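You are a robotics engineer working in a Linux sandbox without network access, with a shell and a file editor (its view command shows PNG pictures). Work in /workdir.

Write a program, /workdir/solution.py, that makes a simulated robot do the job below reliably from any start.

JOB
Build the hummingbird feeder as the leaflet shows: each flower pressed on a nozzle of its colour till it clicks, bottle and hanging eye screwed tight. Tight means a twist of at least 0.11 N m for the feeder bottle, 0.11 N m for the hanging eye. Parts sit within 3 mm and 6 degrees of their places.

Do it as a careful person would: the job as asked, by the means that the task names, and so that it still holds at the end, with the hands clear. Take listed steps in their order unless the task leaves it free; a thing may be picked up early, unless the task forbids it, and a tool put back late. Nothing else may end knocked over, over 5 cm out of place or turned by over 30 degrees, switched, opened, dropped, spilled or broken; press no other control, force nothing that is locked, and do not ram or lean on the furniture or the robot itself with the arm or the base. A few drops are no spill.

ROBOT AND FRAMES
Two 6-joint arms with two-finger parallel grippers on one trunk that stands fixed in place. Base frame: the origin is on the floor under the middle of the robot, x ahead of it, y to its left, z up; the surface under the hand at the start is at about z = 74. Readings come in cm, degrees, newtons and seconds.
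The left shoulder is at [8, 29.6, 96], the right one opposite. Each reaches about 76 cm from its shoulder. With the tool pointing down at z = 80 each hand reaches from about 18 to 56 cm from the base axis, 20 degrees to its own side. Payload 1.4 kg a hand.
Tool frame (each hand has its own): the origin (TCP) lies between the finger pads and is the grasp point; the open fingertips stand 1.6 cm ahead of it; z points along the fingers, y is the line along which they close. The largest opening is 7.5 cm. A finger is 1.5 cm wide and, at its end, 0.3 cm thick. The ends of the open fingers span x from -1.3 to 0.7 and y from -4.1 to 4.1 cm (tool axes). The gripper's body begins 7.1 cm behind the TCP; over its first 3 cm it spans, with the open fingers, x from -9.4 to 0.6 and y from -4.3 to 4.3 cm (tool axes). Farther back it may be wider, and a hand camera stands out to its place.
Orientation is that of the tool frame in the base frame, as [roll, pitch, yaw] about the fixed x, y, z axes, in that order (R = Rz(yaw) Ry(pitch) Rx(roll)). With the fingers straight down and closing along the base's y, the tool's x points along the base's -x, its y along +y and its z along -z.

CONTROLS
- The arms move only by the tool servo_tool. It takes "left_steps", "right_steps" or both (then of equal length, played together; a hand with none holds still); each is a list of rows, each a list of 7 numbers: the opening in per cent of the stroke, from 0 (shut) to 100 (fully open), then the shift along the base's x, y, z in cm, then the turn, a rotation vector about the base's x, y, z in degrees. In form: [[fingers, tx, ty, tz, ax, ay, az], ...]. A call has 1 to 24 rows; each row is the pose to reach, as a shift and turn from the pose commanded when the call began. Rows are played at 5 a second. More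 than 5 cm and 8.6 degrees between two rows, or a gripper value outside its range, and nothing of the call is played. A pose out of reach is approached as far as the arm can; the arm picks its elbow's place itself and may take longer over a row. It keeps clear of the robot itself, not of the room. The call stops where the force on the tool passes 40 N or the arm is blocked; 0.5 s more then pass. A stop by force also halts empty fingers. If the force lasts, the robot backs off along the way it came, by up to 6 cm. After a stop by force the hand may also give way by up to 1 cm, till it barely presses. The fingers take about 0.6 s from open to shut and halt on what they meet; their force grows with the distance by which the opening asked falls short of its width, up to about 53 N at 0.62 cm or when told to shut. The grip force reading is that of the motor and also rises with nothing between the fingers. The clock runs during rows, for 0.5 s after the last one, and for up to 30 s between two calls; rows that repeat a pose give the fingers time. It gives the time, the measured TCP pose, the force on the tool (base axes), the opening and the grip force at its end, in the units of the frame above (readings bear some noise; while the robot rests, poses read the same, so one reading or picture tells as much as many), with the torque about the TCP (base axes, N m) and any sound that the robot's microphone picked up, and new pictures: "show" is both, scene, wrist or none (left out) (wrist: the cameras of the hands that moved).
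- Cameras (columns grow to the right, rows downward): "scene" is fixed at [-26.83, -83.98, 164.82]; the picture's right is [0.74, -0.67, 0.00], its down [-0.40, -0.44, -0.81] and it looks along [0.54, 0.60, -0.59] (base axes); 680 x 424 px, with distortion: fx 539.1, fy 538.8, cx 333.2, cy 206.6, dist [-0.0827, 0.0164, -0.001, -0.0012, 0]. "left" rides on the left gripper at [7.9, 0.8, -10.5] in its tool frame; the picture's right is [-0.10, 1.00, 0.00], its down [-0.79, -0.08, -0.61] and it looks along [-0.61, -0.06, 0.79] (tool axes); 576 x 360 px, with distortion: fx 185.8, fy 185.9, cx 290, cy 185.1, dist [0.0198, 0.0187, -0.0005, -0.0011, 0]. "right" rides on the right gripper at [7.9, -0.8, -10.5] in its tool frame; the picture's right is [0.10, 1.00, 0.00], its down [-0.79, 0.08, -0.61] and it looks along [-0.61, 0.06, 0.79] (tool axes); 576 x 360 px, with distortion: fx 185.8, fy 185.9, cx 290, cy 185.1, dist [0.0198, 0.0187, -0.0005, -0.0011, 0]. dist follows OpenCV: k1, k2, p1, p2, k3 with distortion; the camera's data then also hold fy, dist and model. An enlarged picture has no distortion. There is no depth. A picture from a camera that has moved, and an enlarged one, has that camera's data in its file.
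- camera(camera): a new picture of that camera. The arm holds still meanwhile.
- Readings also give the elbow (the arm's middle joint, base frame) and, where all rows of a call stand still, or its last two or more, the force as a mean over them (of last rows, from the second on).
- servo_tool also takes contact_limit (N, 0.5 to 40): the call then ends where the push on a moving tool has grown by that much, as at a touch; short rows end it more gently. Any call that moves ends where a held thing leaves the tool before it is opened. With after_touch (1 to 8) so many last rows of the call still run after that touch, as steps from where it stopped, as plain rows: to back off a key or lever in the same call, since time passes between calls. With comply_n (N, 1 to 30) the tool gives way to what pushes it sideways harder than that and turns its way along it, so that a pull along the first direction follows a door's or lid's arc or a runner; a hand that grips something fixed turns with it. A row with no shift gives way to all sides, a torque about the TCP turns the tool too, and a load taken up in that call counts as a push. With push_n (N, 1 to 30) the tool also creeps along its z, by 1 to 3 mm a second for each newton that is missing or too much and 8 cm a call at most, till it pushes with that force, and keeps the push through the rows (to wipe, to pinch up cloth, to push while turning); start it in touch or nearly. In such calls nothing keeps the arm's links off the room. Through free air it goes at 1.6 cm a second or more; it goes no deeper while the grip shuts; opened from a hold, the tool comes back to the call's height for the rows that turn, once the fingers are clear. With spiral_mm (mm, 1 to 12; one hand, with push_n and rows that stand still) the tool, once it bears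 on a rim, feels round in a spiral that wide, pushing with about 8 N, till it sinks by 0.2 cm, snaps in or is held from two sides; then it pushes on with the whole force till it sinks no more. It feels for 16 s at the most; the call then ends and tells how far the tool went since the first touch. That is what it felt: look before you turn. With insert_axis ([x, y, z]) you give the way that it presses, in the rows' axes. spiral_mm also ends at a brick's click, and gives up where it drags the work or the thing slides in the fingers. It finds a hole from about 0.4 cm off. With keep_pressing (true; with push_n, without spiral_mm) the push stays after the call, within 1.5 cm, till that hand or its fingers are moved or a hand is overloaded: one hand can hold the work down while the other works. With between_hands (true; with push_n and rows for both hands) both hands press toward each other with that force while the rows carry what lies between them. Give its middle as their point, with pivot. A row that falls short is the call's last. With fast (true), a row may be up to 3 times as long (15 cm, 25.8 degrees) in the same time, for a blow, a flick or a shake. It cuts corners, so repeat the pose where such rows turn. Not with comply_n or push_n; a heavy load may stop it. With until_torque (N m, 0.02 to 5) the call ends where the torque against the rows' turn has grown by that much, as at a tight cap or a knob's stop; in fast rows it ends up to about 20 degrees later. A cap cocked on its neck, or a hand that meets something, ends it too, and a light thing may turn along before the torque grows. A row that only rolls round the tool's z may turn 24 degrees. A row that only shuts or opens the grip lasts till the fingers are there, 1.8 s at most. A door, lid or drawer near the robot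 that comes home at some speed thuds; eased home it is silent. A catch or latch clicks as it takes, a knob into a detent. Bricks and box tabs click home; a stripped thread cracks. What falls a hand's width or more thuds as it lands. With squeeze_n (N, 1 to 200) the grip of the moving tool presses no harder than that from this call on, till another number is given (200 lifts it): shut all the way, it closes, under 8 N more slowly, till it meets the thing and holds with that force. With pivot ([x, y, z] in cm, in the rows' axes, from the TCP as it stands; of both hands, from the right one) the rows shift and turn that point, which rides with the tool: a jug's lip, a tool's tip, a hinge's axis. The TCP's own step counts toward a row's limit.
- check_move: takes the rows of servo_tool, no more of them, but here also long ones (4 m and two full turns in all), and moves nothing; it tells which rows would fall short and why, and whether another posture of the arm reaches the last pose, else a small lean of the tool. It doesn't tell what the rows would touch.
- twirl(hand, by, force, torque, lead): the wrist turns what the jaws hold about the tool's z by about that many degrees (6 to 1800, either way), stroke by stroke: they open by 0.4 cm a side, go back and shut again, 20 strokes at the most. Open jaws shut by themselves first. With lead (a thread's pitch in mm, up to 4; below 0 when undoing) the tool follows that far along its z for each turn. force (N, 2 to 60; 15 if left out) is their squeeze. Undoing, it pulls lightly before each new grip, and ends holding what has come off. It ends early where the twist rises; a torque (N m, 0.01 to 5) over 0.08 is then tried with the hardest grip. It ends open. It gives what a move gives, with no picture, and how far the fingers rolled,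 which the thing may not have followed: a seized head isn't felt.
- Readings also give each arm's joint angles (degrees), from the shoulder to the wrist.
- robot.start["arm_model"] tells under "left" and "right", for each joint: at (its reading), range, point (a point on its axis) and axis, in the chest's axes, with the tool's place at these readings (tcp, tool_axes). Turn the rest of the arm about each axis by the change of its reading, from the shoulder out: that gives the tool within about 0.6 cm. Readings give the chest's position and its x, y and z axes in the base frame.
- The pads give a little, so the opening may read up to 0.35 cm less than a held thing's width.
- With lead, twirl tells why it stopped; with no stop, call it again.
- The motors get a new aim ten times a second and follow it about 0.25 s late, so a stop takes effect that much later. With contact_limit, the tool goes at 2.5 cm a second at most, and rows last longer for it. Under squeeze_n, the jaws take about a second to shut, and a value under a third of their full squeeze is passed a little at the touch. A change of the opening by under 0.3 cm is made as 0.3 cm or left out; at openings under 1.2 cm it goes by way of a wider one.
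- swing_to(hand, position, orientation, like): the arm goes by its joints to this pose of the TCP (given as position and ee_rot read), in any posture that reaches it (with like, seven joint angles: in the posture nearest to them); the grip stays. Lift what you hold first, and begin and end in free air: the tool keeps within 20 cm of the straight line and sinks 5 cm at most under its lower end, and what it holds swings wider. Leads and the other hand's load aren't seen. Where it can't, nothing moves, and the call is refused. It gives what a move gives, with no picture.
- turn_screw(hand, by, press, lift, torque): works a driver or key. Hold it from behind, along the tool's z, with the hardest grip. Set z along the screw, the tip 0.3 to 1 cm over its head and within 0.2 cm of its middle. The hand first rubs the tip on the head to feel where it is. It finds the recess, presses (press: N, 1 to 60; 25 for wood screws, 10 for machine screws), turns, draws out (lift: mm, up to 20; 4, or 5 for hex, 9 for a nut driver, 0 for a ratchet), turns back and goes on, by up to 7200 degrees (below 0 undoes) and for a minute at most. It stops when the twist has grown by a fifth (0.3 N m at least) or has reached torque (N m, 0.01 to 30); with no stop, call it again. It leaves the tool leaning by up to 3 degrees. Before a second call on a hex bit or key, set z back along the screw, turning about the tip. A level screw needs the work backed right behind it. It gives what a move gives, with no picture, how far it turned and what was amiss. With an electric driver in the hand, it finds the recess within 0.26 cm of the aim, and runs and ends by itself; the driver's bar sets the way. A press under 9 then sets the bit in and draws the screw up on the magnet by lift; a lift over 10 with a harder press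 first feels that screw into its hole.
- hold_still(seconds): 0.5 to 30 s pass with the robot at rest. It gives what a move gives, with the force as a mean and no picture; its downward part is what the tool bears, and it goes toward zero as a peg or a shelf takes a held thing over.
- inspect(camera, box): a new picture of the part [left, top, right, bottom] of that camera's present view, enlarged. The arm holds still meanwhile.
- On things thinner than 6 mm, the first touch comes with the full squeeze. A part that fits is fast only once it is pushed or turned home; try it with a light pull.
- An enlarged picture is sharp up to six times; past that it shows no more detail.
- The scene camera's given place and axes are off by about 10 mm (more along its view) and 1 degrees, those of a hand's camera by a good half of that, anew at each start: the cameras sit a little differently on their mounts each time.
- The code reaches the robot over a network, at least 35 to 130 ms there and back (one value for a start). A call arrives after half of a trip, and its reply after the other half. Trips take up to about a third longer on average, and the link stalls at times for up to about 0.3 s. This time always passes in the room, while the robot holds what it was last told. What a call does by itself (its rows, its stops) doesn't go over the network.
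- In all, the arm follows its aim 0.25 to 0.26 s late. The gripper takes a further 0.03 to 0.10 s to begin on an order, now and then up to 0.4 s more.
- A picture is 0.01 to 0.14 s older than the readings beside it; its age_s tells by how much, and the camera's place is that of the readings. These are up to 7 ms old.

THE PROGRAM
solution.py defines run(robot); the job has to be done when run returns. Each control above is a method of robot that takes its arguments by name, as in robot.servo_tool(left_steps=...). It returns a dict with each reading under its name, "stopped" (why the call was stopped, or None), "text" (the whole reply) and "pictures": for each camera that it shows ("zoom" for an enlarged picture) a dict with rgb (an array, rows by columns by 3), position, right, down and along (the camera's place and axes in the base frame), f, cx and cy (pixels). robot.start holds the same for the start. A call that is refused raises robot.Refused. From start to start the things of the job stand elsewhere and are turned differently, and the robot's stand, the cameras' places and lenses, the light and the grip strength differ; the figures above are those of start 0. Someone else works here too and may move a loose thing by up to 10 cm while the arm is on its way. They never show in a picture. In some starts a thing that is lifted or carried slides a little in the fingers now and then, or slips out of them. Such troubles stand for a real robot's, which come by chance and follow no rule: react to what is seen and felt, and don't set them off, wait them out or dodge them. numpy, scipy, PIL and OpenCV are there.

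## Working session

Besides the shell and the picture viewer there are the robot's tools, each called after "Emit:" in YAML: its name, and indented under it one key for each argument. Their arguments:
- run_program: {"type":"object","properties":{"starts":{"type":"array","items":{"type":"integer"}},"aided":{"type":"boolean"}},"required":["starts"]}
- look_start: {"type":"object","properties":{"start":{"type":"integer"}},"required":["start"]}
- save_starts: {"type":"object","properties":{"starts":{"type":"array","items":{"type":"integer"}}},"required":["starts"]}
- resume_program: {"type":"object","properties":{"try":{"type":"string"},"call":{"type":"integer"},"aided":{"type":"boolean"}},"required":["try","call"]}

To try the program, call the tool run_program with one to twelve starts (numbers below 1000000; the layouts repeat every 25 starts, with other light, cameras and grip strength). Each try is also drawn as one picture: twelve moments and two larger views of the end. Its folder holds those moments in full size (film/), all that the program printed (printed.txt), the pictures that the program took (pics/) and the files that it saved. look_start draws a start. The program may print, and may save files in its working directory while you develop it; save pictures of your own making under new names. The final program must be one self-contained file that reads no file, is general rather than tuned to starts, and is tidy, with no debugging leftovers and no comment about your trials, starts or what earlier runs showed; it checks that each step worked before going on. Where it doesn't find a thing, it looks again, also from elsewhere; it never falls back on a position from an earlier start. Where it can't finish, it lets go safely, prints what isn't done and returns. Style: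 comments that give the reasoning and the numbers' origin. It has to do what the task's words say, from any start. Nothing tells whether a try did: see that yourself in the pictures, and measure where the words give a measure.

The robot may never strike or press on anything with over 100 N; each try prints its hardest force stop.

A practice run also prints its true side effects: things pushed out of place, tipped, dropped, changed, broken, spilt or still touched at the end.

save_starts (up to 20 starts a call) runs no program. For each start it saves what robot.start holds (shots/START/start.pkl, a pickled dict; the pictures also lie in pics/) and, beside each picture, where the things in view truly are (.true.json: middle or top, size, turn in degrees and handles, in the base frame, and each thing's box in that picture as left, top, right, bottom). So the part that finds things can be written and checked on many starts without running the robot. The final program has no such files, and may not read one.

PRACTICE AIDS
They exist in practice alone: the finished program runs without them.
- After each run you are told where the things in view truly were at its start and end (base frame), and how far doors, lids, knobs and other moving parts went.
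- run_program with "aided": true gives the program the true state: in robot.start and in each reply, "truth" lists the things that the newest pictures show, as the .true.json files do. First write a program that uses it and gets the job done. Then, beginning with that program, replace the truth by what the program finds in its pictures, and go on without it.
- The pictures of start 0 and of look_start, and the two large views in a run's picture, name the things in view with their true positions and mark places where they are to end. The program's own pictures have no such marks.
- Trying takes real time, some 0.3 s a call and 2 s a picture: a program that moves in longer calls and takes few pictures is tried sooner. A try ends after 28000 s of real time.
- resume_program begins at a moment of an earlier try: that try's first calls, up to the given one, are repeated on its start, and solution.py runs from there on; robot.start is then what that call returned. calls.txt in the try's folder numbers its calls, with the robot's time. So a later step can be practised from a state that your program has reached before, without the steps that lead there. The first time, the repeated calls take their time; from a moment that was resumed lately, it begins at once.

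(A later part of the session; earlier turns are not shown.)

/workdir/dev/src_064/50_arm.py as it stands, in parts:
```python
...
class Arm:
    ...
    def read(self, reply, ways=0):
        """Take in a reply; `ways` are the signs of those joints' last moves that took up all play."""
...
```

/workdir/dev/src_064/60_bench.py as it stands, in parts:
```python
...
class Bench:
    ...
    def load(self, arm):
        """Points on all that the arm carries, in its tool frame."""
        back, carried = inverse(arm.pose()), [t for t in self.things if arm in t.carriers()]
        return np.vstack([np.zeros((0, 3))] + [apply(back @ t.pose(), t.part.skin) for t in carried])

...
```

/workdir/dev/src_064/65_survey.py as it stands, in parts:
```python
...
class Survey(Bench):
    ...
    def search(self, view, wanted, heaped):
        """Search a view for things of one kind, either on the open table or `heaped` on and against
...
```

```bash
cd /workdir; dev/sum 066; python3 dev/y5.py 066; for d in runs/066_*; do echo $d; grep -h "stroke.*hard\[[0-9-]" $d/log.txt | cut -c1-230; grep "is tight" $d/log.txt; done
```

```text
== 066_start547 snaps 6 other-sounds[] twist 0.150 0.160  False 0 turned 0 seated draws 0 pinch 0
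== 066_start550 snaps 6 other-sounds[] twist 0.170 0.220  False 0 turned 0 seated draws 0 pinch 1
879:bottle: the right hand was stopped: stopped in row 3 (right hand): the force on the tool passed its limit at 40 N (the readings are from after the stop); th
   [381] servo_tool stopped in row 3 (right hand): the force on the tool passed its limit at 40 N (the readings are from after the stop); the commanded pose is 
== 066_start552 snaps 6 other-sounds[] twist 0.180 0.200  False 1 turned 0 seated draws 0 pinch 1
== 066_start553 snaps 6 other-sounds[] twist 0.180 0.190  False 0 turned 0 seated draws 0 pinch 0
181:basin: the basin has left the right hand
   [64] servo_tool stopped in row 8 (right hand): the held thing left the tool; the commanded pose is now the measured one {}
== 066_start554 snaps 6 other-sounds[] twist 0.270 0.210  False 0 turned 1 seated draws 0 pinch 0
== 066_start556 snaps 6 other-sounds[] twist 0.260 0.170  False 0 turned 0 seated draws 0 pinch 0
214:basin: the basin is not where it was
== 066_start558 snaps 6 other-sounds[] twist 0.150 0.160  False 0 turned 1 seated draws 0 pinch 0
== 066_start559 snaps 6 other-sounds[] twist 0.150 0.200  False 0 turned 0 seated draws 0 pinch 0
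835:bottle: the bottle is not where it was
== 066_start564 snaps 6 other-sounds[] twist 0.150 0.310  False 0 turned 1 seated draws 0 pinch 0
839:bottle: the bottle is not where it was
== 066_start611 snaps 6 other-sounds[] twist 0.220 0.150  False 0 turned 1 seated draws 0 pinch 0
388:yellow flower 3: the yellow flower is not where it was
== 066_start613 snaps 6 other-sounds[] twist 0.230 0.150  False 0 turned 0 seated draws 0 pinch 0
155:basin: the basin has left the right hand
   [46] servo_tool stopped in row 9 (right hand): the held thing left the tool; the commanded pose is now the measured one {}
== 066_start615 snaps 6 other-sounds[] twist 0.180 0.210  False 0 turned 0 seated draws 0 pinch 0
215:cover: the cover is not where it was
[0] [0.054] rms xy 0.139 max 0.3
[0, 1, 2] [ 0.054 -0.016  0.078] rms xy 0.14 max 0.3
[0, 3, 4, 5] [ 0.019 -0.106  0.02  -0.144] rms xy 0.082 max 0.17
[0, 1, 2, 3, 4, 5] [ 0.019 -0.013 -0.005 -0.106  0.024 -0.146] rms xy 0.081 max 0.16
raw 0.136 0.26 12 14.165725042352422
runs/066_start547
  [427] stroke right bottle basin  left39 easy0.08 [0.06, 0.08] hard[0.08] z88.50
  [441] stroke right bottle basin  left-31 easy0.08 [0.06, 0.08] hard[0.08, 0.05, 0.02, 0.11, 0.23, 0.4] z88.51
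  [673] stroke right hanging eye bottle  left-23 easy0.06 [0.05, 0.07] hard[0.05, 0.06, 0.1, 0.22, 0.26] z97.00
The bottle is tight, at 0.15 N m.
The hanging eye is tight, at 0.16 N m.
runs/066_start550
  [446] stroke right bottle basin  left46 easy0.08 [0.1, 0.07] hard[0.08] z88.45
  [461] stroke right bottle basin  left-38 easy0.08 [0.1, 0.07] hard[0.08, -0.02, 0.04, 0.07, 0.16, 0.25, 0.37] z88.36
  [654] stroke right hanging eye bottle  left-16 easy0.06 [0.1, 0.05] hard[0.06, 0.08, 0.09, 0.28, 0.29] z96.99
The bottle is tight, at 0.17 N m.
The hanging eye is tight, at 0.22 N m.
runs/066_start552
  [579] stroke right bottle basin  left18 easy0.06 [0.09, 0.09] hard[0.08, 0.06] z88.49
  [594] stroke right bottle basin  left-66 easy0.06 [0.09, 0.09] hard[0.08, 0.06, 0.02, 0.02, 0.11, 0.19, 0.24, 0.27] z88.42
  [857] stroke right hanging eye bottle  left-37 easy0.07 [0.03, 0.01] hard[0.07, 0.09, 0.11, 0.13, 0.31, 0.27] z96.82
The bottle is tight, at 0.18 N m.
The hanging eye is tight, at 0.20 N m.
runs/066_start553
  [443] stroke right bottle basin  left25 easy0.07 [0.08, 0.09] hard[0.12, 0.07] z88.44
  [458] stroke right bottle basin  left-45 easy0.07 [0.08, 0.09] hard[0.12, 0.07, 0.01, 0.04, 0.14, 0.25, 0.27] z88.40
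  [659] stroke right hanging eye bottle  left-16 easy0.06 [0.04, 0.03] hard[0.08, 0.07, 0.12, 0.2, 0.26] z97.04
  [669] stroke right hanging eye bottle  left-30 easy0.06 [0.04, 0.03] hard[0.08, 0.07, 0.12, 0.2, 0.26, 0.25] z97.32
The bottle is tight, at 0.18 N m.
The hanging eye is tight, at 0.19 N m.
runs/066_start554
  [454] stroke right bottle basin  left-45 easy0.07 [0.06, 0.08] hard[0.09, 0.09, 0.07, 0.14, 0.2, 0.36, 0.34] z88.59
  [645] stroke right hanging eye bottle  left-9 easy0.06 [0.03, 0.06] hard[0.07, 0.07, 0.05, 0.11, 0.27] z97.11
  [656] stroke right hanging eye bottle  left-23 easy0.06 [0.03, 0.06] hard[0.07, 0.07, 0.05, 0.11, 0.27, 0.42] z97.51
The bottle is tight, at 0.27 N m.
The hanging eye is tight, at 0.21 N m.
runs/066_start556
  [433] stroke right bottle basin  left32 easy0.07 [0.1, 0.06] hard[0.03] z88.46
  [448] stroke right bottle basin  left-52 easy0.07 [0.1, 0.06] hard[0.03, 0.0, 0.05, 0.18, 0.16, 0.33, 0.34] z88.59
  [641] stroke right hanging eye bottle  left-9 easy0.06 [0.08, 0.06] hard[0.0, 0.07, 0.09, 0.23, 0.25] z97.48
The bottle is tight, at 0.26 N m.
The hanging eye is tight, at 0.17 N m.
runs/066_start558
  [453] stroke right bottle basin  left-73 easy0.08 [0.1, 0.07] hard[0.12, 0.06, 0.11, 0.11, 0.12, 0.1, 0.23, 0.17, 0.33] z88.46
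  [653] stroke right hanging eye bottle  left-16 easy0.07 [0.04, 0.09] hard[0.1, 0.08, 0.1, 0.23, 0.36] z97.56
The bottle is tight, at 0.15 N m.
The hanging eye is tight, at 0.16 N m.
runs/066_start559
  [470] stroke right bottle basin  left39 easy0.06 [0.04, 0.02] hard[0.02] z88.40
  [484] stroke right bottle basin  left-17 easy0.06 [0.04, 0.02] hard[0.02, 0.1, 0.06, 0.21, 0.26] z88.42
  [670] stroke right hanging eye bottle  left-16 easy0.06 [0.07, 0.06] hard[0.03, -0.02, 0.02, 0.14, 0.26] z96.82
  [682] stroke right hanging eye bottle  left-30 easy0.06 [0.07, 0.06] hard[0.03, -0.02, 0.02, 0.14, 0.26, 0.4] z97.34
The bottle is tight, at 0.15 N m.
The hanging eye is tight, at 0.20 N m.
runs/066_start564
  [463] stroke right bottle basin  left11 easy0.07 [0.08, 0.07] hard[0.0, 0.03, 0.0] z88.58
  [480] stroke right bottle basin  left-73 easy0.07 [0.08, 0.07] hard[0.0, 0.03, 0.0, 0.12, 0.13, 0.1, 0.15, 0.22, 0.39] z88.47
  [660] stroke right hanging eye bottle  left-9 easy0.08 [0.1, 0.08] hard[0.07, 0.02, 0.07, 0.21] z97.10
  [672] stroke right hanging eye bottle  left-37 easy0.08 [0.1, 0.08] hard[0.07, 0.02, 0.07, 0.21, 0.41, 0.39] z97.25
The bottle is tight, at 0.15 N m.
The hanging eye is tight, at 0.31 N m.
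runs/066_start611
  [464] stroke right bottle basin  left46 easy0.09 [0.09, 0.09] hard[0.12] z88.54
  [481] stroke right bottle basin  left-52 easy0.09 [0.09, 0.09] hard[0.12, 0.03, 0.01, 0.07, 0.09, 0.2, 0.32, 0.31] z88.41
  [712] stroke right hanging eye bottle  left-16 easy0.06 [0.04, 0.03] hard[0.08, 0.05, 0.07, 0.21, 0.29] z97.07
The bottle is tight, at 0.22 N m.
The hanging eye is tight, at 0.15 N m.
runs/066_start613
  [461] stroke right bottle basin  left4 easy0.07 [0.06, 0.02] hard[0.03, 0.05, 0.12] z88.43
  [473] stroke right bottle basin  left-24 easy0.07 [0.06, 0.02] hard[0.03, 0.05, 0.12, 0.3, 0.4] z88.50
  [677] stroke right hanging eye bottle  left-23 easy0.07 [0.11, 0.07] hard[0.1, 0.07, 0.1, 0.22, 0.3] z96.95
The bottle is tight, at 0.23 N m.
The hanging eye is tight, at 0.15 N m.
runs/066_start615
  [455] stroke right bottle basin  left46 easy0.06 [0.09, 0.06] hard[0.08] z88.80
  [471] stroke right bottle basin  left-52 easy0.06 [0.09, 0.06] hard[0.08, 0.04, 0.05, 0.08, 0.1, 0.16, 0.24, 0.37] z88.35
  [695] stroke right hanging eye bottle  left-30 easy0.06 [0.06, 0.04] hard[0.09, 0.04, 0.07, 0.13, 0.27, 0.32] z97.54
The bottle is tight, at 0.18 N m.
The hanging eye is tight, at 0.21 N m.
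```

```bash
cd /workdir; sed -n 835,900p runs/066_start550/log.txt | cut -c1-260
```

```text
      fit[374] right cover n110 q0.71 s0.9 d[-0.06 -0.01  0.05  0.01 -0.    0.01] sd[0.06 0.06 0.11] -> [0.03 0.03 0.09]
      fit[374] right bottle n81 q0.81 s0.6 d[ 0.01 -0.01 -0.02 -0.06  0.03 -0.  ] sd[0.05 0.05 0.07] -> [0.03 0.03 0.05]
      fit[374] right white flower n98 q0.99 s0.3 d[-0.01  0.01  0.01  0.   -0.06 -0.02] sd[0.06 0.06 0.1 ] -> [0.02 0.02 0.1 ]
      fit[374] right yellow flower n90 q0.93 s0.5 d[-0.03 -0.    0.01  0.03 -0.04  0.05] sd[0.05 0.06 0.1 ] -> [0.02 0.03 0.1 ]
      fit[374] right yellow flower n94 q0.91 s0.2 d[ 0.   -0.    0.01 -0.01 -0.01 -0.01] sd[0.05 0.05 0.1 ] -> [0.04 0.02 0.1 ]
      fit[374] right white flower n86 q0.81 s0.6 d[-0.03 -0.01  0.01  0.09  0.    0.04] sd[0.05 0.06 0.1 ] -> [0.03 0.05 0.1 ]
      fit[374] right white flower n24 q0.82 s0.3 d[ 0.01 -0.01  0.01 -0.    0.   -0.02] sd[0.06 0.06 0.1 ] -> [0.06 0.04 0.1 ]
      fit[374] right yellow flower n0 q0.00 s0.0 d[0. 0. 0. 0. 0. 0.] sd[0.06 0.06 0.1 ] -> 0
      fit[375] scene basin n154 q0.59 s1.4 d[ 0.1   0.18 -0.2  -0.05 -0.24  0.  ] sd[0.19 0.25 0.28] -> [0.16 0.19 0.23]
      fit[375] scene cover n179 q0.81 s1.4 d[-0.13 -0.2   0.16  0.03 -0.09  0.02] sd[0.19 0.25 0.28] -> [0.15 0.19 0.22]
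      fit[375] scene bottle n109 q0.81 s2.8 d[ 0.23  0.3  -0.14  0.27  0.    0.  ] sd[0.19 0.25 0.26] -> [0.16 0.21 0.21]
      fit[375] scene white flower n90 q0.79 s0.6 d[-0.05 -0.07  0.06  0.2  -0.13  0.02] sd[0.18 0.24 0.27] -> [0.17 0.23 0.27]
      fit[375] scene yellow flower n0 q0.00 s0.0 d[0. 0. 0. 0. 0. 0.] sd[0.17 0.25 0.27] -> 0
      fit[375] scene yellow flower n90 q0.84 s0.9 d[-0.04 -0.08  0.06  0.12  0.02 -0.02] sd[0.19 0.24 0.27] -> [0.18 0.23 0.26]
      fit[375] scene white flower n0 q0.00 s0.0 d[0. 0. 0. 0. 0. 0.] sd[0.18 0.26 0.27] -> 0
      fit[375] scene white flower n77 q0.76 s0.5 d[-0.02 -0.05  0.03  0.15 -0.06  0.04] sd[0.2  0.25 0.27] -> [0.19 0.24 0.26]
      fit[375] scene yellow flower n0 q0.00 s0.0 d[0. 0. 0. 0. 0. 0.] sd[0.19 0.26 0.27] -> 0
   [376] r n8 at[30.18 -8.06 90.22] off[ 0.43 -0.15  0.63] F[0.7, -0.6, 1.5] T[-0.03, -0.05, 0.01] g5.5  
      fit[377] right bottle n115 q0.77 s0.8 d[ 0.    0.01 -0.05 -0.14  0.04 -0.  ] sd[0.05 0.05 0.07] -> [0.02 0.02 0.04]
      fit[377] right bottle n115 q0.77 s0.8 d[ 0.    0.01 -0.05 -0.14  0.04 -0.  ] sd[0.05 0.05 0.07] -> [0.02 0.02 0.04]
      fit[378] right basin n236 q0.75 s0.7 d[-0.04  0.01 -0.02 -0.12  0.07 -0.  ] sd[0.08 0.08 0.11] -> [0.02 0.02 0.04]
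      fit[378] right cover n107 q0.70 s0.7 d[-0.03 -0.03  0.04 -0.   -0.    0.03] sd[0.06 0.06 0.1 ] -> [0.03 0.03 0.08]
      fit[378] right bottle n81 q0.78 s0.7 d[ 0.01 -0.01 -0.03 -0.05  0.02 -0.  ] sd[0.05 0.05 0.07] -> [0.03 0.03 0.05]
      fit[378] right white flower n97 q0.99 s0.4 d[ 0.02  0.01  0.01  0.01 -0.01  0.06] sd[0.05 0.05 0.1 ] -> [0.02 0.02 0.09]
      fit[378] right yellow flower n91 q0.96 s0.3 d[-0.01  0.    0.01  0.02 -0.01  0.04] sd[0.05 0.05 0.1 ] -> [0.02 0.03 0.09]
      fit[378] right yellow flower n93 q0.88 s0.5 d[ 0.02 -0.    0.02 -0.   -0.01 -0.01] sd[0.05 0.05 0.1 ] -> [0.04 0.02 0.09]
      fit[378] right white flower n84 q0.79 s0.4 d[-0.02 -0.    0.01  0.07 -0.03  0.02] sd[0.05 0.06 0.1 ] -> [0.03 0.05 0.09]
      fit[378] right white flower n25 q0.82 s0.3 d[ 0.01 -0.01  0.01  0.    0.   -0.  ] sd[0.06 0.05 0.1 ] -> [0.06 0.04 0.09]
      fit[378] right yellow flower n0 q0.00 s0.0 d[0. 0. 0. 0. 0. 0.] sd[0.06 0.06 0.1 ] -> 0
      fit[379] scene basin n104 q0.77 s1.7 d[ 0.14  0.22 -0.19 -0.18  0.06 -0.  ] sd[0.18 0.25 0.28] -> [0.16 0.18 0.23]
      fit[379] scene cover n178 q0.81 s1.3 d[-0.12 -0.18  0.15  0.04 -0.09 -0.  ] sd[0.18 0.25 0.27] -> [0.15 0.19 0.22]
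      fit[379] scene bottle n111 q0.86 s2.6 d[ 0.22  0.32 -0.18  0.24 -0.1  -0.  ] sd[0.19 0.25 0.25] -> [0.15 0.21 0.21]
      fit[379] scene white flower n90 q0.82 s0.5 d[-0.05 -0.07  0.07  0.13 -0.03 -0.01] sd[0.18 0.23 0.27] -> [0.17 0.23 0.26]
      fit[379] scene yellow flower n0 q0.00 s0.0 d[0. 0. 0. 0. 0. 0.] sd[0.17 0.25 0.27] -> 0
      fit[379] scene yellow flower n88 q0.86 s0.8 d[-0.04 -0.08  0.06  0.1  -0.01 -0.02] sd[0.19 0.23 0.27] -> [0.18 0.23 0.26]
      fit[379] scene white flower n0 q0.00 s0.0 d[0. 0. 0. 0. 0. 0.] sd[0.18 0.26 0.27] -> 0
      fit[379] scene white flower n77 q0.77 s0.4 d[-0.02 -0.04  0.03  0.13 -0.05  0.04] sd[0.2  0.24 0.27] -> [0.19 0.24 0.26]
      fit[379] scene yellow flower n0 q0.00 s0.0 d[0. 0. 0. 0. 0. 0.] sd[0.19 0.26 0.27] -> 0
  [379] align right    off[ 0.06 -0.04  0.64] err[ 0.15  0.14 -0.14] tilt0
   [380] r n7 at[30.07 -8.01 89.59] off[ 0.32 -0.11  0.64] F[0.8, -0.4, 1.2] T[-0.06, 0.01, 0.06] g5.5  
   [381] servo_tool stopped in row 3 (right hand): the force on the tool passed its limit at 40 N (the readings are from after the stop); the commanded pose is now the measured one {}
   [382] r n2 at[29.99 -8.1  89.49] off[-0.01 -0.01 -0.01] F[-0.2, -0.4, 0.3] T[-0.02, -0.01, 0.0] g5.5  
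   [383] r n3 at[30.   -8.1  89.49] off[ 0.   -0.   -0.01] F[0.7, 0.3, 0.6] T[-0.03, 0.0, 0.03] g6.7  
   [384] r n5 at[29.9  -8.11 92.41] off[-0.15 -0.11 -0.93] F[-0.5, 0.2, -1.9] T[0.02, -0.02, 0.0] g6.7  
bottle: the right hand was stopped: stopped in row 3 (right hand): the force on the tool passed its limit at 40 N (the readings are from after the stop); the commanded pose is now the measured one
  [384] recover 
      fit[385] right basin n219 q0.81 s0.7 d[-0.03 -0.02 -0.08 -0.52 -0.03  0.  ] sd[0.53 0.53 0.35] -> [0.03 0.02 0.05]
      fit[385] right cover n95 q0.74 s0.5 d[-0.   -0.02  0.07 -0.02  0.02 -0.13] sd[0.1  0.1  0.14] -> [0.03 0.03 0.11]
      fit[385] right hood n115 q0.99 s0.3 d[-0.06 -0.04  0.02  0.06 -0.12 -0.14] sd[0.31 0.32 0.22] -> [0.08 0.04 0.12]
      fit[385] right bottle n78 q0.76 s2.1 d[-0.13 -0.14 -0.17  0.58 -0.12 -0.09] sd[0.12 0.12 0.15] -> [0.05 0.05 0.1 ]
      fit[385] right white flower n105 q0.98 s0.7 d[ 0.05  0.01  0.02 -0.04  0.04  0.27] sd[0.1  0.08 0.12] -> [0.03 0.02 0.12]
      fit[385] right yellow flower n97 q0.94 s0.5 d[-0.    0.02  0.03  0.01  0.02 -0.1 ] sd[0.06 0.07 0.12] -> [0.02 0.04 0.11]
      fit[385] right yellow flower n98 q0.87 s0.8 d[ 0.03 -0.    0.03 -0.01  0.01  0.06] sd[0.06 0.06 0.11] -> [0.04 0.02 0.11]
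      fit[385] right white flower n70 q0.81 s0.4 d[-0.01  0.01  0.03  0.1  -0.   -0.01] sd[0.06 0.06 0.12] -> [0.03 0.05 0.11]
      fit[385] right white flower n26 q0.93 s0.4 d[ 0.02 -0.01  0.02  0.01 -0.01 -0.04] sd[0.06 0.06 0.11] -> [0.06 0.05 0.11]
      fit[385] right yellow flower n0 q0.00 s0.0 d[0. 0. 0. 0. 0. 0.] sd[0.06 0.06 0.11] -> 0
      fit[385] right hanging eye n49 q0.85 s0.2 d[-0.01  0.03 -0.03 -0.03  0.06  0.11] sd[0.16 0.16 0.18] -> [0.14 0.05 0.14]
      fit[385] right yellow flower n0 q0.00 s0.0 d[0. 0. 0. 0. 0. 0.] sd[0.06 0.06 0.11] -> 0
      fit[385] right yellow flower n98 q0.87 s0.5 d[ 0.02 -0.    0.02 -0.01  0.    0.02] sd[0.06 0.05 0.11] -> [0.04 0.02 0.1 ]
      fit[385] right yellow flower n98 q0.95 s0.3 d[-0.01  0.01  0.02  0.01  0.    0.01] sd[0.05 0.05 0.11] -> [0.02 0.03 0.11]
      fit[385] right white flower n106 q0.97 s0.3 d[ 0.01  0.    0.01 -0.01 -0.    0.01] sd[0.05 0.05 0.11] -> [0.02 0.02 0.11]
      fit[385] right white flower n26 q0.93 s0.4 d[ 0.01 -0.01  0.01  0.   -0.01 -0.03] sd[0.06 0.06 0.11] -> [0.06 0.05 0.11]
      fit[385] right white flower n71 q0.81 s0.4 d[-0.01  0.01  0.02  0.08 -0.    0.  ] sd[0.05 0.06 0.11] -> [0.03 0.05 0.11]
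      fit[385] right yellow flower n97 q0.36 s0.5 d[-0.01 -0.02 -0.    0.02 -0.01  0.04] sd[0.05 0.06 0.11] -> [0.03 0.04 0.11]
      fit[385] right yellow flower n0 q0.00 s0.0 d[0. 0. 0. 0. 0. 0.] sd[0.06 0.06 0.11] -> 0
      fit[385] right yellow flower n97 q0.88 s0.5 d[ 0.02 -0.01  0.02 -0.01  0.01  0.06] sd[0.06 0.05 0.11] -> [0.04 0.02 0.1 ]
```

```bash
cd /workdir; grep -n "False off" -B12 -A22 runs/066_start552/log.txt | grep -v "fit\[" | cut -c1-200; grep -c "" runs/066_start552/log.txt; grep "STEP" runs/066_start552/log.txt
```

```text
375-  [155] align left    off[ 0.02 -0.06  1.83] err[-0.08  0.14  0.08] tilt0
376-   [156] l n8 at[ 33.04 -12.26  80.44] off[ 0.32 -0.26  1.24] F[1.6, -1.1, 3.0] T[0.05, 0.07, -0.04] g2.94  
377-   [157] l n6 at[ 33.03 -12.24  80.3 ] off[ 0.34 -0.27  1.69] F[4.0, -4.9, 5.2] T[0.11, 0.05, -0.05] g2.94  
378-   [158] l n7 at[ 32.99 -12.22  80.28] off[ 0.64 -0.85  1.88] F[-0.9, 2.0, 4.2] T[-0.06, 0.01, -0.05] g2.94  
379:  [158] press_on left    False off[ 0.02 -0.29  0.83] F[-0.9, 2.0, 4.2] 
380-   [159] l n8 at[ 32.95 -12.1   81.68] off[ 0.1  0.1 -0.3] F[-1.2, 1.6, -1.3] T[-0.06, -0.01, 0.01] g2.94  
391-   [163] l n7 at[ 33.03 -12.12  81.11] off[ 0.29 -0.11  0.71] F[0.1, 1.2, 0.3] T[0.01, -0.01, -0.07] g2.94  
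392-   [164] l n8 at[ 33.11 -12.06  81.12] off[ 0.39 -0.09  0.78] F[0.5, 1.2, 1.0] T[0.0, 0.03, -0.04] g2.94  
393-   [165] l n8 at[ 33.07 -11.97  80.87] off[ 0.37 -0.03  0.56] F[2.0, -2.6, 1.3] T[0.0, 0.05, -0.04] g2.94  
394-   [166] l n8 at[ 32.95 -11.93  80.92] off[ 0.26 -0.    0.59] F[0.1, 1.6, 0.2] T[0.01, 0.02, -0.05] g2.94  
1798
STEP finding the parts call 0 clock 0
STEP basin call 30 clock 54.7
STEP cover call 53 clock 94.6
STEP yellow flower 1 call 90 clock 147.5
STEP yellow flower 2 call 126 clock 200.8
STEP yellow flower 3 call 182 clock 283.2
STEP white flower 1 call 272 clock 423.8
STEP white flower 2 call 302 clock 465.9
STEP white flower 3 call 354 clock 554.0
STEP bottle call 405 clock 637.2
STEP hood call 600 clock 990.8
STEP ant cup call 636 clock 1044.0
STEP hanging eye call 676 clock 1095.9
```

```bash
cd /workdir; cat > dev/y6.py <<'E'
import re,glob,sys,numpy as np
np.set_printoptions(precision=3,suppress=True)
for step in('cover','yellow flower 1','white flower 1','bottle','hood','ant cup','hanging eye'):
    E=[]
    for d in sorted(sum([glob.glob(f'/workdir/runs/{r}_*') for r in sys.argv[1:]],[])):
        t=open(d+'/log.txt').read()
        if 'STEP '+step not in t: continue
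        al=[l for l in t.split('STEP '+step)[1].split('\n') if ' align ' in l][0]
        e=np.array(re.search(r'err\[(.*?)\]',al).group(1).split(),float)
        v=np.array([57.,76,0]);v/=np.linalg.norm(v);w=np.cross([0,0,1],v)
        if np.linalg.norm(e)<.7:E.append([e@v,e@w,e[2]])
    print(step,len(E),np.mean(E,0),np.std(E,0))
E
python3 dev/y6.py 066; python3 dev/y6.py 058 059 062 063; grep -n "def true_pose" -A16 dev/harness.py dev/h2.py | head -40; grep -n "err" dev/h2.py | cut -c1-300
```

```text
cover 12 [0.009 0.046 0.064] [0.073 0.056 0.051]
yellow flower 1 12 [-0.006 -0.074  0.028] [0.073 0.086 0.085]
white flower 1 12 [-0.014  0.009  0.067] [0.073 0.097 0.083]
bottle 12 [ 0.051  0.015 -0.083] [0.094 0.084 0.069]
hood 12 [-0.035  0.007 -0.102] [0.109 0.071 0.087]
ant cup 12 [-0.006 -0.015 -0.132] [0.098 0.065 0.077]
hanging eye 12 [-0.019 -0.015 -0.149] [0.112 0.072 0.082]
cover 42 [0.042 0.049 0.071] [0.055 0.056 0.053]
yellow flower 1 42 [-0.028 -0.061  0.006] [0.06  0.087 0.061]
white flower 1 42 [-0.042  0.003  0.039] [0.091 0.083 0.068]
bottle 42 [ 0.054  0.025 -0.104] [0.101 0.099 0.14 ]
hood 42 [-0.006  0.059 -0.065] [0.117 0.102 0.071]
ant cup 42 [ 0.023  0.044 -0.075] [0.103 0.091 0.081]
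hanging eye 41 [ 0.105  0.072 -0.14 ] [0.137 0.116 0.081]
dev/harness.py:11:def true_pose(t):
dev/harness.py-12-    n=t['name'].split()[-1]
dev/harness.py-13-    R=rz(t['yaw']-(90 if n=='eye' else 18 if n=='flower' else 0))@ry(t['tilt'])
dev/harness.py-14-    return pose(np.array(t['centre'])-R@[0,0,t['size'][2]/2],R)
dev/harness.py-15-class Tap:
dev/harness.py-16-    def __init__(s,robot,n=0): s.r,s.start,s.n,s.truth,s.clock,s.last=robot,robot.start,n,robot.start.get('truth'),0,robot.start
dev/harness.py-17-    def __getattr__(s,name):
dev/harness.py-18-        if name.startswith('__') or name=='r': raise AttributeError(name)
dev/harness.py-19-        if name=='Refused': return s.r.Refused
dev/harness.py-20-        f=getattr(s.r,name)
dev/harness.py-21-        def call(**kw):
dev/harness.py-22-            t=time.time(); r=f(**kw); s.n+=1; assert s.n<1700,'too many calls'; STAT[name]=STAT.get(name,np.zeros(2))+[1,time.time()-t]
dev/harness.py-23-            if r.get('truth'): s.truth=r['truth']
dev/harness.py-24-            s.clock=r.get('clock',s.clock); s.last=r if 'left_force' in r or 'right_force' in r else s.last
dev/harness.py-25-            extra={k:v for k,v in r.items() if not k.startswith(('left_','right_','chest','clock','pictures','text','truth','stopped','taken')) and 'stops so far' not in k and 'stops so far' not in str(v) and 'times; it' not in k and 'joints allow' not in k}
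dev/harness.py-26-            if name in('twirl','hold_still'):
dev/harness.py-27-                h=kw.get('hand','right'); print(f'   [{s.n}]',{k:v for k,v in kw.items() if 'steps' not in k},'z',r[h+'_position'][2],'F',r[h+'_force'],'T',r[h+'_torque'],'gap',r[h+'_finger_gap'],r[h+'_finger_force'])
23:def rel_err(tap,a,b):
27:    return f'err{(a.place-b.place)-(A[:3,3]-B[:3,3])} tilt{ta["tilt"]}'
41:    trace(Assembly,'align',lambda s,tap,r,arm,goal,seat,*a:f'off{s.offset(arm,goal,seat)} '+rel_err(tap,arm.held,goal.host))
42:    for n in('slip_on','press_on','touch_on'): trace(Assembly,n,lambda s,tap,r,arm,goal,seat,aim:f'{r} off{s.offset(arm,goal,seat)} F{tap.last[arm.side+"_force"]} '+(rel_err(tap,arm.held,goal.host) if arm.held.part in THREADS else ''))
47:        if sys._getframe(1).f_code.co_name=='touch_on': print(f'  [{s.robot.n}] chk {arm.held.name} off{r} hand{arm.place} '+rel_err(s.robot,arm.held,goal.host))
57:    trace(Assembly,'height_of',lambda s,tap,r,arm,t:f'{r:.2f} '+rel_err(tap,t,t.parent))
```

View /workdir/runs/066_start552/film.png

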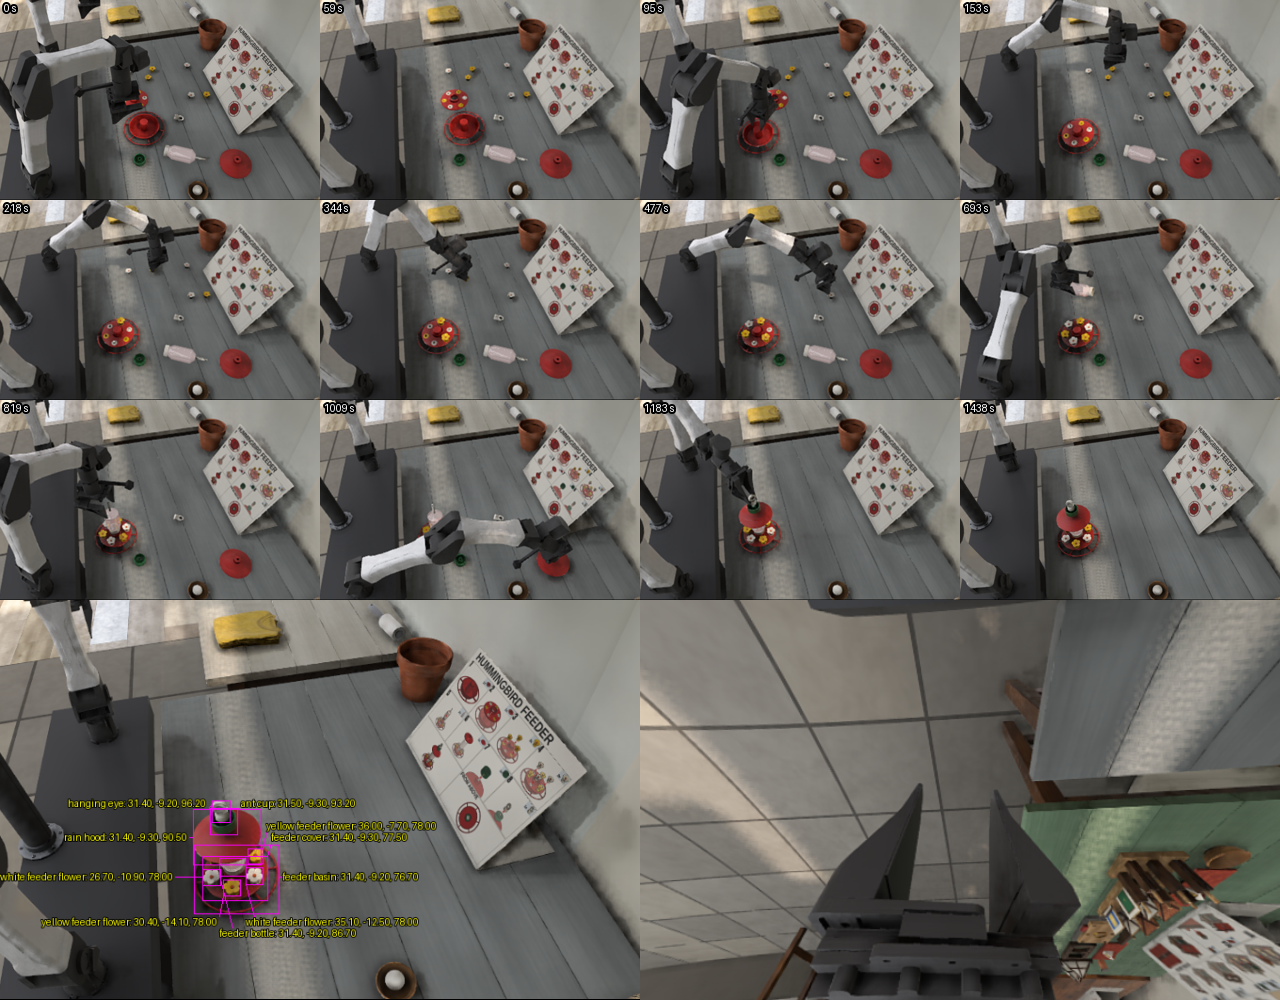

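```bash
cd /workdir; sed -i "s|v=np.array(\[57.,76,0\]);|v=(np.array([30,-8,0])-json.load(open(d+'/pics/000_scene.json'))['position'])*[1,1,0];|; s/^import re/import json,re/" dev/y6.py; python3 dev/y6.py 066;  python3 dev/y6.py 058 059 062 063; for d in runs/066_*; do python3 -c "import json;print(json.load(open('$d/pics/000_scene.json'))['position'])"; done
```

```text
cover 12 [-0.05   0.018  0.064] [0.072 0.052 0.051]
yellow flower 1 12 [ 0.031 -0.028  0.028] [0.093 0.089 0.085]
white flower 1 12 [ 0.001 -0.008  0.067] [0.109 0.056 0.083]
bottle 12 [ 0.028  0.004 -0.083] [0.108 0.079 0.069]
hood 12 [-0.116  0.02  -0.102] [0.051 0.042 0.087]
ant cup 12 [-0.088  0.018 -0.132] [0.064 0.043 0.077]
hanging eye 12 [-0.106  0.018 -0.149] [0.075 0.035 0.082]
cover 42 [-0.054  0.008  0.071] [0.074 0.045 0.053]
yellow flower 1 42 [0.028 0.017 0.006] [0.088 0.083 0.061]
white flower 1 42 [-0.029  0.006  0.039] [0.092 0.087 0.068]
bottle 42 [-0.031  0.044 -0.104] [0.114 0.087 0.14 ]
hood 42 [-0.132  0.013 -0.065] [0.082 0.057 0.071]
ant cup 42 [-0.114 -0.    -0.075] [0.076 0.051 0.081]
hanging eye 41 [-0.113  0.007 -0.14 ] [0.168 0.085 0.081]
[16.88, 90.41, 140.53]
[-26.25, -85.94, 162.84]
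[34.76, -67.24, 160.6]
[28.84, -76.23, 140.64]
[34.2, -70.58, 167.22]
[-27.33, -127.94, 175.02]
[-27.96, 122.57, 193.4]
[21.83, -73.2, 159.18]
[-7.17, 84.11, 230.78]
[-9.27, 122.02, 196.72]
[4.32, 120.49, 206.18]
[25.5, -90.87, 157.84]
```

```bash
cd /workdir; grep -h "height_of" runs/066_start611/log.txt runs/066_start613/log.txt | cut -c1-150; python3 - <<'E'
import re,glob,numpy as np,json,collections
np.set_printoptions(precision=3,suppress=True)
H=collections.defaultdict(list)
for d in glob.glob('/workdir/runs/06[236]_*'):
    v=(np.array([30,-8,0])-json.load(open(d+'/pics/000_scene.json'))['position'])*[1,1,0]; v/=np.linalg.norm(v)
    seen=collections.Counter()
    for l in open(d+'/log.txt'):
        m=re.search(r'height_of \w+ +([a-z ]+?) +(-?[0-9.]+) err\[(.*?)\]',l)
        if m:
            seen[m.group(1)]+=1; e=np.array(m.group(3).split(),float)
            H[m.group(1),seen[m.group(1)]].append([float(m.group(2)),e@v,e[2]])
for k in H: print(k,len(H[k]),np.median(H[k],0),np.std(H[k],0))
E
```

```text
  [84] height_of right cover 0.19 err[0.01 0.06 0.21] tilt0
  [405] height_of right bottle 1.02 err[0.   0.05 0.02] tilt0
  [487] height_of right bottle 0.05 err[0.   0.04 0.05] tilt0
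  [521] height_of right hood -0.09 err[ 0.04 -0.03 -0.14] tilt0
  [554] height_of right ant cup -0.08 err[ 0.08  0.07 -0.13] tilt0
  [608] height_of right hanging eye 0.61 err[ 0.01  0.18 -0.19] tilt0
  [718] height_of right hanging eye -0.11 err[-0.    0.16 -0.11] tilt0
  [105] height_of left cover 0.10 err[0.04 0.06 0.12] tilt0
  [392] height_of left bottle 0.98 err[-0.01 -0.05 -0.02] tilt0
  [479] height_of right bottle 0.02 err[-0.01  0.02  0.02] tilt0
  [507] height_of right hood -0.09 err[-0.02  0.02 -0.14] tilt0
  [533] height_of right ant cup -0.12 err[ 0.06  0.03 -0.17] tilt0
  [571] height_of right hanging eye 0.57 err[-0.    0.14 -0.23] tilt0
  [683] height_of right hanging eye -0.17 err[-0.02  0.12 -0.17] tilt0
('cover', 1) 30 [ 0.13  -0.025  0.15 ] [0.038 0.071 0.038]
('bottle', 1) 30 [ 0.93   0.038 -0.065] [0.178 0.061 0.056]
('bottle', 2) 29 [-0.11   0.021 -0.11 ] [0.063 0.029 0.063]
('hood', 1) 30 [ 0.035 -0.071 -0.015] [0.063 0.066 0.063]
('ant cup', 1) 30 [ 0.005 -0.106 -0.045] [0.081 0.078 0.081]
('hanging eye', 1) 30 [ 0.645 -0.13  -0.155] [0.055 0.065 0.054]
('hanging eye', 2) 30 [-0.08  -0.135 -0.08 ] [0.069 0.048 0.069]
```

```bash
cd /workdir; cat src/10_geometry.py src/35_search.py src/40_beliefs.py
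```

```text
import contextlib
import itertools

import cv2
import numpy as np
from scipy import ndimage
from scipy.spatial import ConvexHull
from scipy.spatial.transform import Rotation

TABLE_Z = 74.0
UP = np.array([0.0, 0.0, 1.0])


class Trouble(Exception):
    """A step did not work; the text says what was seen or felt."""


class Blocked(Trouble):
    """A move through what was taken for free air ended far from its aim."""


class Gone(Trouble):
    """A part was searched for from everywhere, in vain."""


# ---------------------------------------------------------------- geometry
# Lengths are in cm, angles in degrees; a pose is a 4 x 4 matrix.

def rot(vector):
    return cv2.Rodrigues(np.radians(np.asarray(vector, float)))[0]


def rotvec(R):
    return np.degrees(Rotation.from_matrix(R).as_rotvec())


def rx(angle):
    return rot([angle, 0, 0])


def ry(angle):
    return rot([0, angle, 0])


def rz(angle):
    return rot([0, 0, angle])


def pose(place=(0, 0, 0), R=np.eye(3)):
    T = np.eye(4)
    T[:3, :3], T[:3, 3] = R, place
    return T


def inverse(T):
    return pose(-T[:3, :3].T @ T[:3, 3], T[:3, :3].T)


def apply(T, points):
    return np.asarray(points, float) @ T[:3, :3].T + T[:3, 3]


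def shifted(T, shift):
    return pose(T[:3, 3] + shift, T[:3, :3])


def nudged(T, change, about=(0, 0, 0)):
    """T shifted by change[:3] and turned by change[3:] round its own point `about`."""
    R = rot(change[3:]) @ T[:3, :3]
    return pose(apply(T, about) + change[:3] - R @ about, R)


def change_between(A, B, about=(0, 0, 0)):
    """The change for which nudged(A, change, about) is B."""
    return np.r_[apply(B, about) - apply(A, about), rotvec(B[:3, :3] @ A[:3, :3].T)]


def length(vector):
    return np.linalg.norm(vector, axis=-1)


def unit(vector):
    return vector / (length(vector)[..., None] + 1e-12)


def heading(vector):
    return np.degrees(np.arctan2(vector[1], vector[0]))


def angle_between(a, b):
    return np.degrees(np.arccos(np.clip(unit(a) @ unit(b), -1, 1)))


def turn_onto(a, b):
    """The shortest rotation that takes direction a to direction b."""
    return rot(unit(np.cross(a, b)) * angle_between(a, b))


def grid(*axes):
    return np.stack(np.meshgrid(*axes, indexing='ij'), -1).reshape(-1, len(axes))


def circle(radius, z, count):
    t = np.arange(count) * 2 * np.pi / count
    return np.c_[radius * np.cos(t), radius * np.sin(t), np.full(count, z)]


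def slopes(function, x, step=0.01):
    """The Jacobian of function at x, with the elements of x along the last axis."""
    here = function(x)
    return np.stack([(function(x + step * e) - here) / step for e in np.eye(len(x))], -1)


# -------------------------------------------------------------- kinematics
# Link lengths and joint ranges are those of robot.start["arm_model"]. The six joints are
# counted as yaw, shoulder, elbow, wrist pitch, wrist side and roll.

SIDE = {'left': 1, 'right': -1}
UPPER_ARM, FOREARM, WRIST_LINK = 26.4, np.array([24.5, 0, 6.0]), 7.4
WRIST_TO_TCP = np.array([4.4, 0, 16.63])
STRAIGHT_ELBOW = np.degrees(np.arctan2(FOREARM[2], FOREARM[0]))
# Near straight, the elbow gains almost no reach and has to move far for every millimetre.
JOINT_LOW = np.array([-110, -88, STRAIGHT_ELBOW + 14, -88, -88, -118])
JOINT_HIGH = np.array([110, 118, 175, 88, 88, 118])
DOWN = np.diag([-1.0, 1.0, -1.0])


def arm_foot(side):
    """The point of the arm's yaw axis at the shoulder's height."""
    return np.array([6.0, 30.0 * SIDE[side], 96.0])


def skeleton(side, q):
    """The places of shoulder, elbow and both wrist joints, and the tool's pose."""
    R = rz(q[0])
    shoulder = arm_foot(side) + 2 * R[:, 0]
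    elbow = shoulder + R @ ry(q[1]) @ UP * UPPER_ARM
    pitch = elbow + R @ ry(q[1] + q[2] - 90) @ FOREARM
    R = R @ ry(q[1] + q[2] + q[3] - 180)
    wrist = pitch - WRIST_LINK * R[:, 2]
    R = R @ rx(q[4]) @ rz(q[5]) @ DOWN
    return np.array([shoulder, elbow, pitch, wrist]), pose(wrist + R @ WRIST_TO_TCP, R)


def forward(side, q):
    return skeleton(side, q)[1]


def joints_for(side, T):
    """The joint angles for a tool pose; beyond its reach the arm comes out straight."""
    wrist = apply(T, -WRIST_TO_TCP) - arm_foot(side)
    yaw = heading(wrist)
    M = rz(-yaw) @ T[:3, :3] @ DOWN
    lean, roll = np.arctan2(M[0, 2], M[2, 2]), np.arctan2(M[1, 0], M[1, 1])
    out = np.hypot(wrist[0], wrist[1]) - 2 + WRIST_LINK * np.sin(lean)
    up = wrist[2] + WRIST_LINK * np.cos(lean)
    fore = length(FOREARM)
    bend = np.arccos(np.clip((out ** 2 + up ** 2 - UPPER_ARM ** 2 - fore ** 2) / (2 * UPPER_ARM * fore), -1, 1))
    shoulder = np.arctan2(out, up) - np.arctan2(fore * np.sin(bend), UPPER_ARM + fore * np.cos(bend))
    shoulder, bend, lean, aside, roll = np.degrees([shoulder, bend, lean, np.arcsin(np.clip(-M[1, 2], -1, 1)), roll])
    elbow = bend + STRAIGHT_ELBOW
    return np.array([yaw, shoulder, elbow, lean + 180 - shoulder - elbow, aside, roll])


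def highest(q):
    """The joints' upper ends; towards full stretch, the wrist's pitch comes to its end at a lower reading."""
    return JOINT_HIGH - [0, 0, 0, 0.25 * max(0, 70 - q[2]), 0, 0]


def leeway(q):
    """How far the joint nearest to an end of its range is from that end; the elbow counts half."""
    return (np.minimum(q - JOINT_LOW, highest(q) - q) * [1, 1, 0.5, 1, 1, 1]).min()


def hand_axes(azimuth, tilt=0):
    """Tool axes with the fingers closing level, tilted from straight down towards `azimuth`.

    The hand's camera is on the side opposite to `azimuth`, so a positive tilt lowers it.
    """
    return rz(azimuth) @ ry(-tilt) @ DOWN


# ---------------------------------------------------------------- searching

CELL = 0.4
TABLE_CELLS = grid(np.arange(18, 82, CELL), np.arange(-62, 62, CELL), [TABLE_Z]).reshape(160, -1, 3)


def resting(tilt, height):
    """A part at rest on the table: the tilt of its axis and the height of its foot."""
    return pose([0, 0, TABLE_Z + height], ry(tilt))


# The ways in which parts come to rest, the most upright first. They follow from the shapes.
STANDING = resting(0, 0)
FLOWER_RESTS = [STANDING, resting(68, .83), resting(180, 2.03)]
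RESTS = {BASIN: [STANDING], COVER: [STANDING], HOOD: [STANDING], DISH: [STANDING],
         CUP: [STANDING, resting(90, 2.23), resting(180, 1.9)], YELLOW_FLOWER: FLOWER_RESTS, WHITE_FLOWER: FLOWER_RESTS,
         BOTTLE: [STANDING, resting(90, 2.81)], EYE: [STANDING, resting(86, 1.2) @ pose(R=rz(90)), resting(106, 1.45)]}
# The least sum of quality and likeness for a find; it lies between what a part scores and what
# other things score for it. A plain shape also fits on a richer one (the hood on the cover, the
# eye on a flower or the ball), so the rich ones are searched for first.
LEAST_SCORE = {BASIN: 1.48, COVER: 1.5, HOOD: 1.76, CUP: 1.35, YELLOW_FLOWER: 1.38, DISH: 1.12,
               BOTTLE: 1.38, WHITE_FLOWER: 1.15, EYE: 1.15}


def rolling(part, T):
    """The covariance of a part's turn about its axis: a lying flower stays on one petal, on two or in between."""
    axis = np.r_[0, 0, 0, T[:3, 2]]
    return np.outer(axis, axis) * 18 ** 2 * (RESTS[part] is FLOWER_RESTS and abs(T[2, 2]) < 0.8)


def blobs(view, part, z):
    """Places at the height z where a view has a patch of the part's colour and size, best first."""
    places = TABLE_CELLS + (z - TABLE_Z) * UP
    pixels, tint = view.pixels(places), TINT[part.colour]
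    size = min(part.radius, 6) / CELL
    colour = cv2.GaussianBlur(sample(view.tints, pixels) @ tint / (tint @ tint), (0, 0), 0.4 * size)
    # A patch stands out from two thirds of its surroundings; a sunbeam or the leaflet's edge does not.
    around = [ndimage.shift(colour, step[:2], order=0, mode='nearest') for step in circle(1.9 * size, 0, 12)]
    merit = colour - np.sort(around, 0)[-4]
    peaks = (merit == cv2.dilate(merit, np.ones((7, 7)))) & view.shows(pixels) & (merit > 0.09)
    return places[peaks][np.argsort(-merit[peaks])]


def likeness(view, part, T, others, riders):
    """The correlation of the tints in and round a part with those that it should add to the picture.

    It is 0 if more than a quarter of the part is hidden or outside the picture.
    """
    corners, margin = view.pixels(apply(T, part.skin)), 0.8 * view.scale(T[:3, 3]) + 2
    pixels = grid(*np.linspace(corners.min(0) - margin, corners.max(0) + margin, 44).T)
    rays, shown = view.rays(pixels), view.shows(pixels, 0)
    distance, colour, tints = cast([(part.solids, T)] + [(solids, T @ U) for solids, U in riders], view.place, rays)
    other_distance, other_colour, behind = cast(others, view.place, rays)
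    inside = colour != GROUND
    free = shown & ((other_distance > distance) | (other_colour == GROUND))
    around = shown & ~inside & (other_colour != UNKNOWN)
    if (free & inside).sum() <= 0.75 * inside.sum() or around.sum() < 10:
        return 0.0
    seen, expected = sample(view.tints, pixels[None])[0] - behind, (tints - behind) * inside[:, None]
    seen = seen - np.median(seen[around], 0)
    seen[~inside, 2] = np.maximum(seen[~inside, 2], 0)  # a shadow beside the part does not speak against it
    weights = [1, 1, 0.7]  # sun and shadow make brightness less telling than colour
    return unit((seen[free] * weights).ravel()) @ unit((expected[free] * weights).ravel())


def sighting(view, part, rest, place, others, riders=(), sway=2):
    """(score, pose, rest) of a part that rests with its middle near a place, turned in any way.

    `riders` are the bodies that sit on the part, in its frame; `sway` is the doubt of its tilt.
    """
    def fit_near(T, doubt):
        around = others + [(solids, T @ U) for solids, U in riders]
        return Fit(view, part.solids, part.middle, T, doubt + rolling(part, T), around)

    period = part.period if abs(rest[2, 2]) > 0.99 else 360
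    count = max(1, int(np.ceil(period / 40)))
    place = view.at_height(view.pixels(place), apply(rest, part.middle)[2])
    # A camera that is two degrees off misjudges the distance of a place on the table by 5 %.
    doubt = np.diag([0.2 + 0.1 * max(2 * part.radius, part.height)] * 3 + [sway, sway, 1 + period / count / 4]) ** 2
    doubt[:3, :3] += np.outer(place - view.place, place - view.place) * 0.05 ** 2
    turns = [pose(R=rz(period * k / count)) @ rest for k in range(count)]
    best = max((fit_near(shifted(T, place - apply(T, part.middle)), doubt) for T in turns), key=lambda fit: fit.quality)
    best = max(best, fit_near(best.T, doubt / 4), key=lambda fit: fit.quality)
    return best.quality + likeness(view, part, best.T, others, riders), best.T, rest


# ----------------------------------------------------------------- beliefs

class Beliefs:
    """One Kalman filter over the errors of arms and cameras and the poses of all parts.

    Its nodes (Scene, Arm, Lens, Thing) each own some of its numbers, and give pose(x) in the
    base frame for any value x of all of them.
    """

    def __init__(self):
        self.x, self.P = np.zeros(0), np.zeros((0, 0))

    def add(self, deviation, mean=0.0):
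        own = np.arange(len(deviation)) + len(self.x)
        self.x, self.P = np.r_[self.x, np.zeros(len(own)) + mean], np.pad(self.P, (0, len(own)))
        self.P[own, own] = np.square(deviation)
        return own

    def fade(self, own, keep, covariance):
        """Keep a share of what is known about some numbers, and add new doubt to them."""
        self.x[own] *= keep
        self.P[own] *= keep
        self.P[:, own] *= keep
        self.P[np.ix_(own, own)] += covariance

    def doubt(self, node, observer, about):
        """How each number moves `node` as seen from `observer`, and the covariance of that."""
        used = np.unique(np.r_[node.numbers(), observer.numbers()])
        here, there = node.pose(), observer.pose()

        def apparent(values):
            x = self.x.copy()
            x[used] = values
            return change_between(here, there @ inverse(observer.pose(x)) @ node.pose(x), about)

        effect = np.zeros((6, len(self.x)))
        effect[:, used] = slopes(apparent, self.x[used])
        return effect, effect @ self.P @ effect.T

    def weigh(self, effect, surprise, noise):
        """Take in a measurement that is off its expected value by `surprise`."""
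        gain = self.P @ effect.T @ np.linalg.inv(effect @ self.P @ effect.T + noise)
        self.x = self.x + gain @ surprise
        self.P = self.P - gain @ effect @ self.P

    def learn(self, effect, fit):
        """Take in a Fit, which has already weighed its picture against the doubt."""
        gain = self.P @ effect.T @ np.linalg.inv(fit.doubt)
        self.x = self.x + gain @ fit.change
        self.P = self.P - gain @ (fit.doubt - fit.covariance) @ gain.T
        self.P = (self.P + self.P.T) / 2


class Node:
    """A pose T in the frame of a parent node (or the base frame), with six numbers for its error."""

    about = np.zeros(3)

    def __init__(self, beliefs, parent, T, deviation):
        self.beliefs, self.parent, self.T = beliefs, parent, T
        self.own = beliefs.add(deviation)

    def numbers(self):
        return self.own if self.parent is None else np.r_[self.own, self.parent.numbers()]

    def local(self, x=None):
        return nudged(self.T, (self.beliefs.x if x is None else x)[self.own], self.about)

    def pose(self, x=None):
        return self.local(x) if self.parent is None else self.parent.pose(x) @ self.local(x)

    @property
    def place(self):
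        return self.pose()[:3, 3]


class Camera(Node):
    """A camera that sits off its given pose T by about `shift` (twice that along its view) and `turn`."""

    def __init__(self, beliefs, name, arm, T, shift, turn):
        super().__init__(beliefs, arm, T, [shift] * 3 + [turn] * 3)
        beliefs.fade(self.own[:3], 1, 3 * shift ** 2 * np.outer(T[:3, 2], T[:3, 2]))
        self.name = name


class Thing(Node):
    """A part on the table (no parent), in a hand (an Arm) or on the feeder (another Thing)."""

    def __init__(self, beliefs, part):
        super().__init__(beliefs, None, np.eye(4), np.zeros(6))
        self.part, self.name, self.about = part, part.name, part.middle
        # `rests` are the ways in which it may be resting when it is searched for. Only things
        # whose shape and turn are well known are `tracked`, that is, measured in every picture.
        self.rests = RESTS[part][-1:] if part in (BOTTLE, EYE) else [STANDING]
        self.found, self.tracked = False, part is not DISH

    @property
    def known(self):
        return self.found and (not isinstance(self.parent, Thing) or self.parent.known)

    @property
    def middle(self):
        return apply(self.pose(), self.about)

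    def carriers(self):
        """The things and the arm that this one rests on, nearest first."""
        above = self.parent.carriers() if isinstance(self.parent, Thing) else []
        return [] if self.parent is None else [self.parent] + above

    def put(self, parent, T, deviation):
        """Believe the thing at T in its parent's frame, forgetting where it was before."""
        self.found, self.parent, self.T = True, parent, T
        self.beliefs.fade(self.own, 0, self.covariance(deviation) + rolling(self.part, T) * (parent is None))

    def lose(self):
        """It is somewhere else, and may have fallen over. The best guess is the table right below."""
        T = self.pose()
        self.put(None, shifted(T, (TABLE_Z - apply(T, self.part.skin)[:, 2].min()) * UP), np.zeros(6))
        self.found, self.rests = False, RESTS[self.part]

    def unsettle(self, deviation):
        self.beliefs.fade(self.own, 1, self.covariance(deviation))

    def covariance(self, deviation):
        keep = np.eye(6)
        if not self.part.period:
            keep[3:, 3:] -= np.outer(self.T[:3, 2], self.T[:3, 2])
        return keep @ np.diag(np.square(deviation)) @ keep


def on_table(shift, turn, upright=True):
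    """The deviations of a thing that rests on the table: it slides and spins, and rocks if it lies."""
    return [shift, shift, 0.02, 0.15, 0.15, turn] if upright else [shift, shift, 0.05, 2, 2, turn]
```

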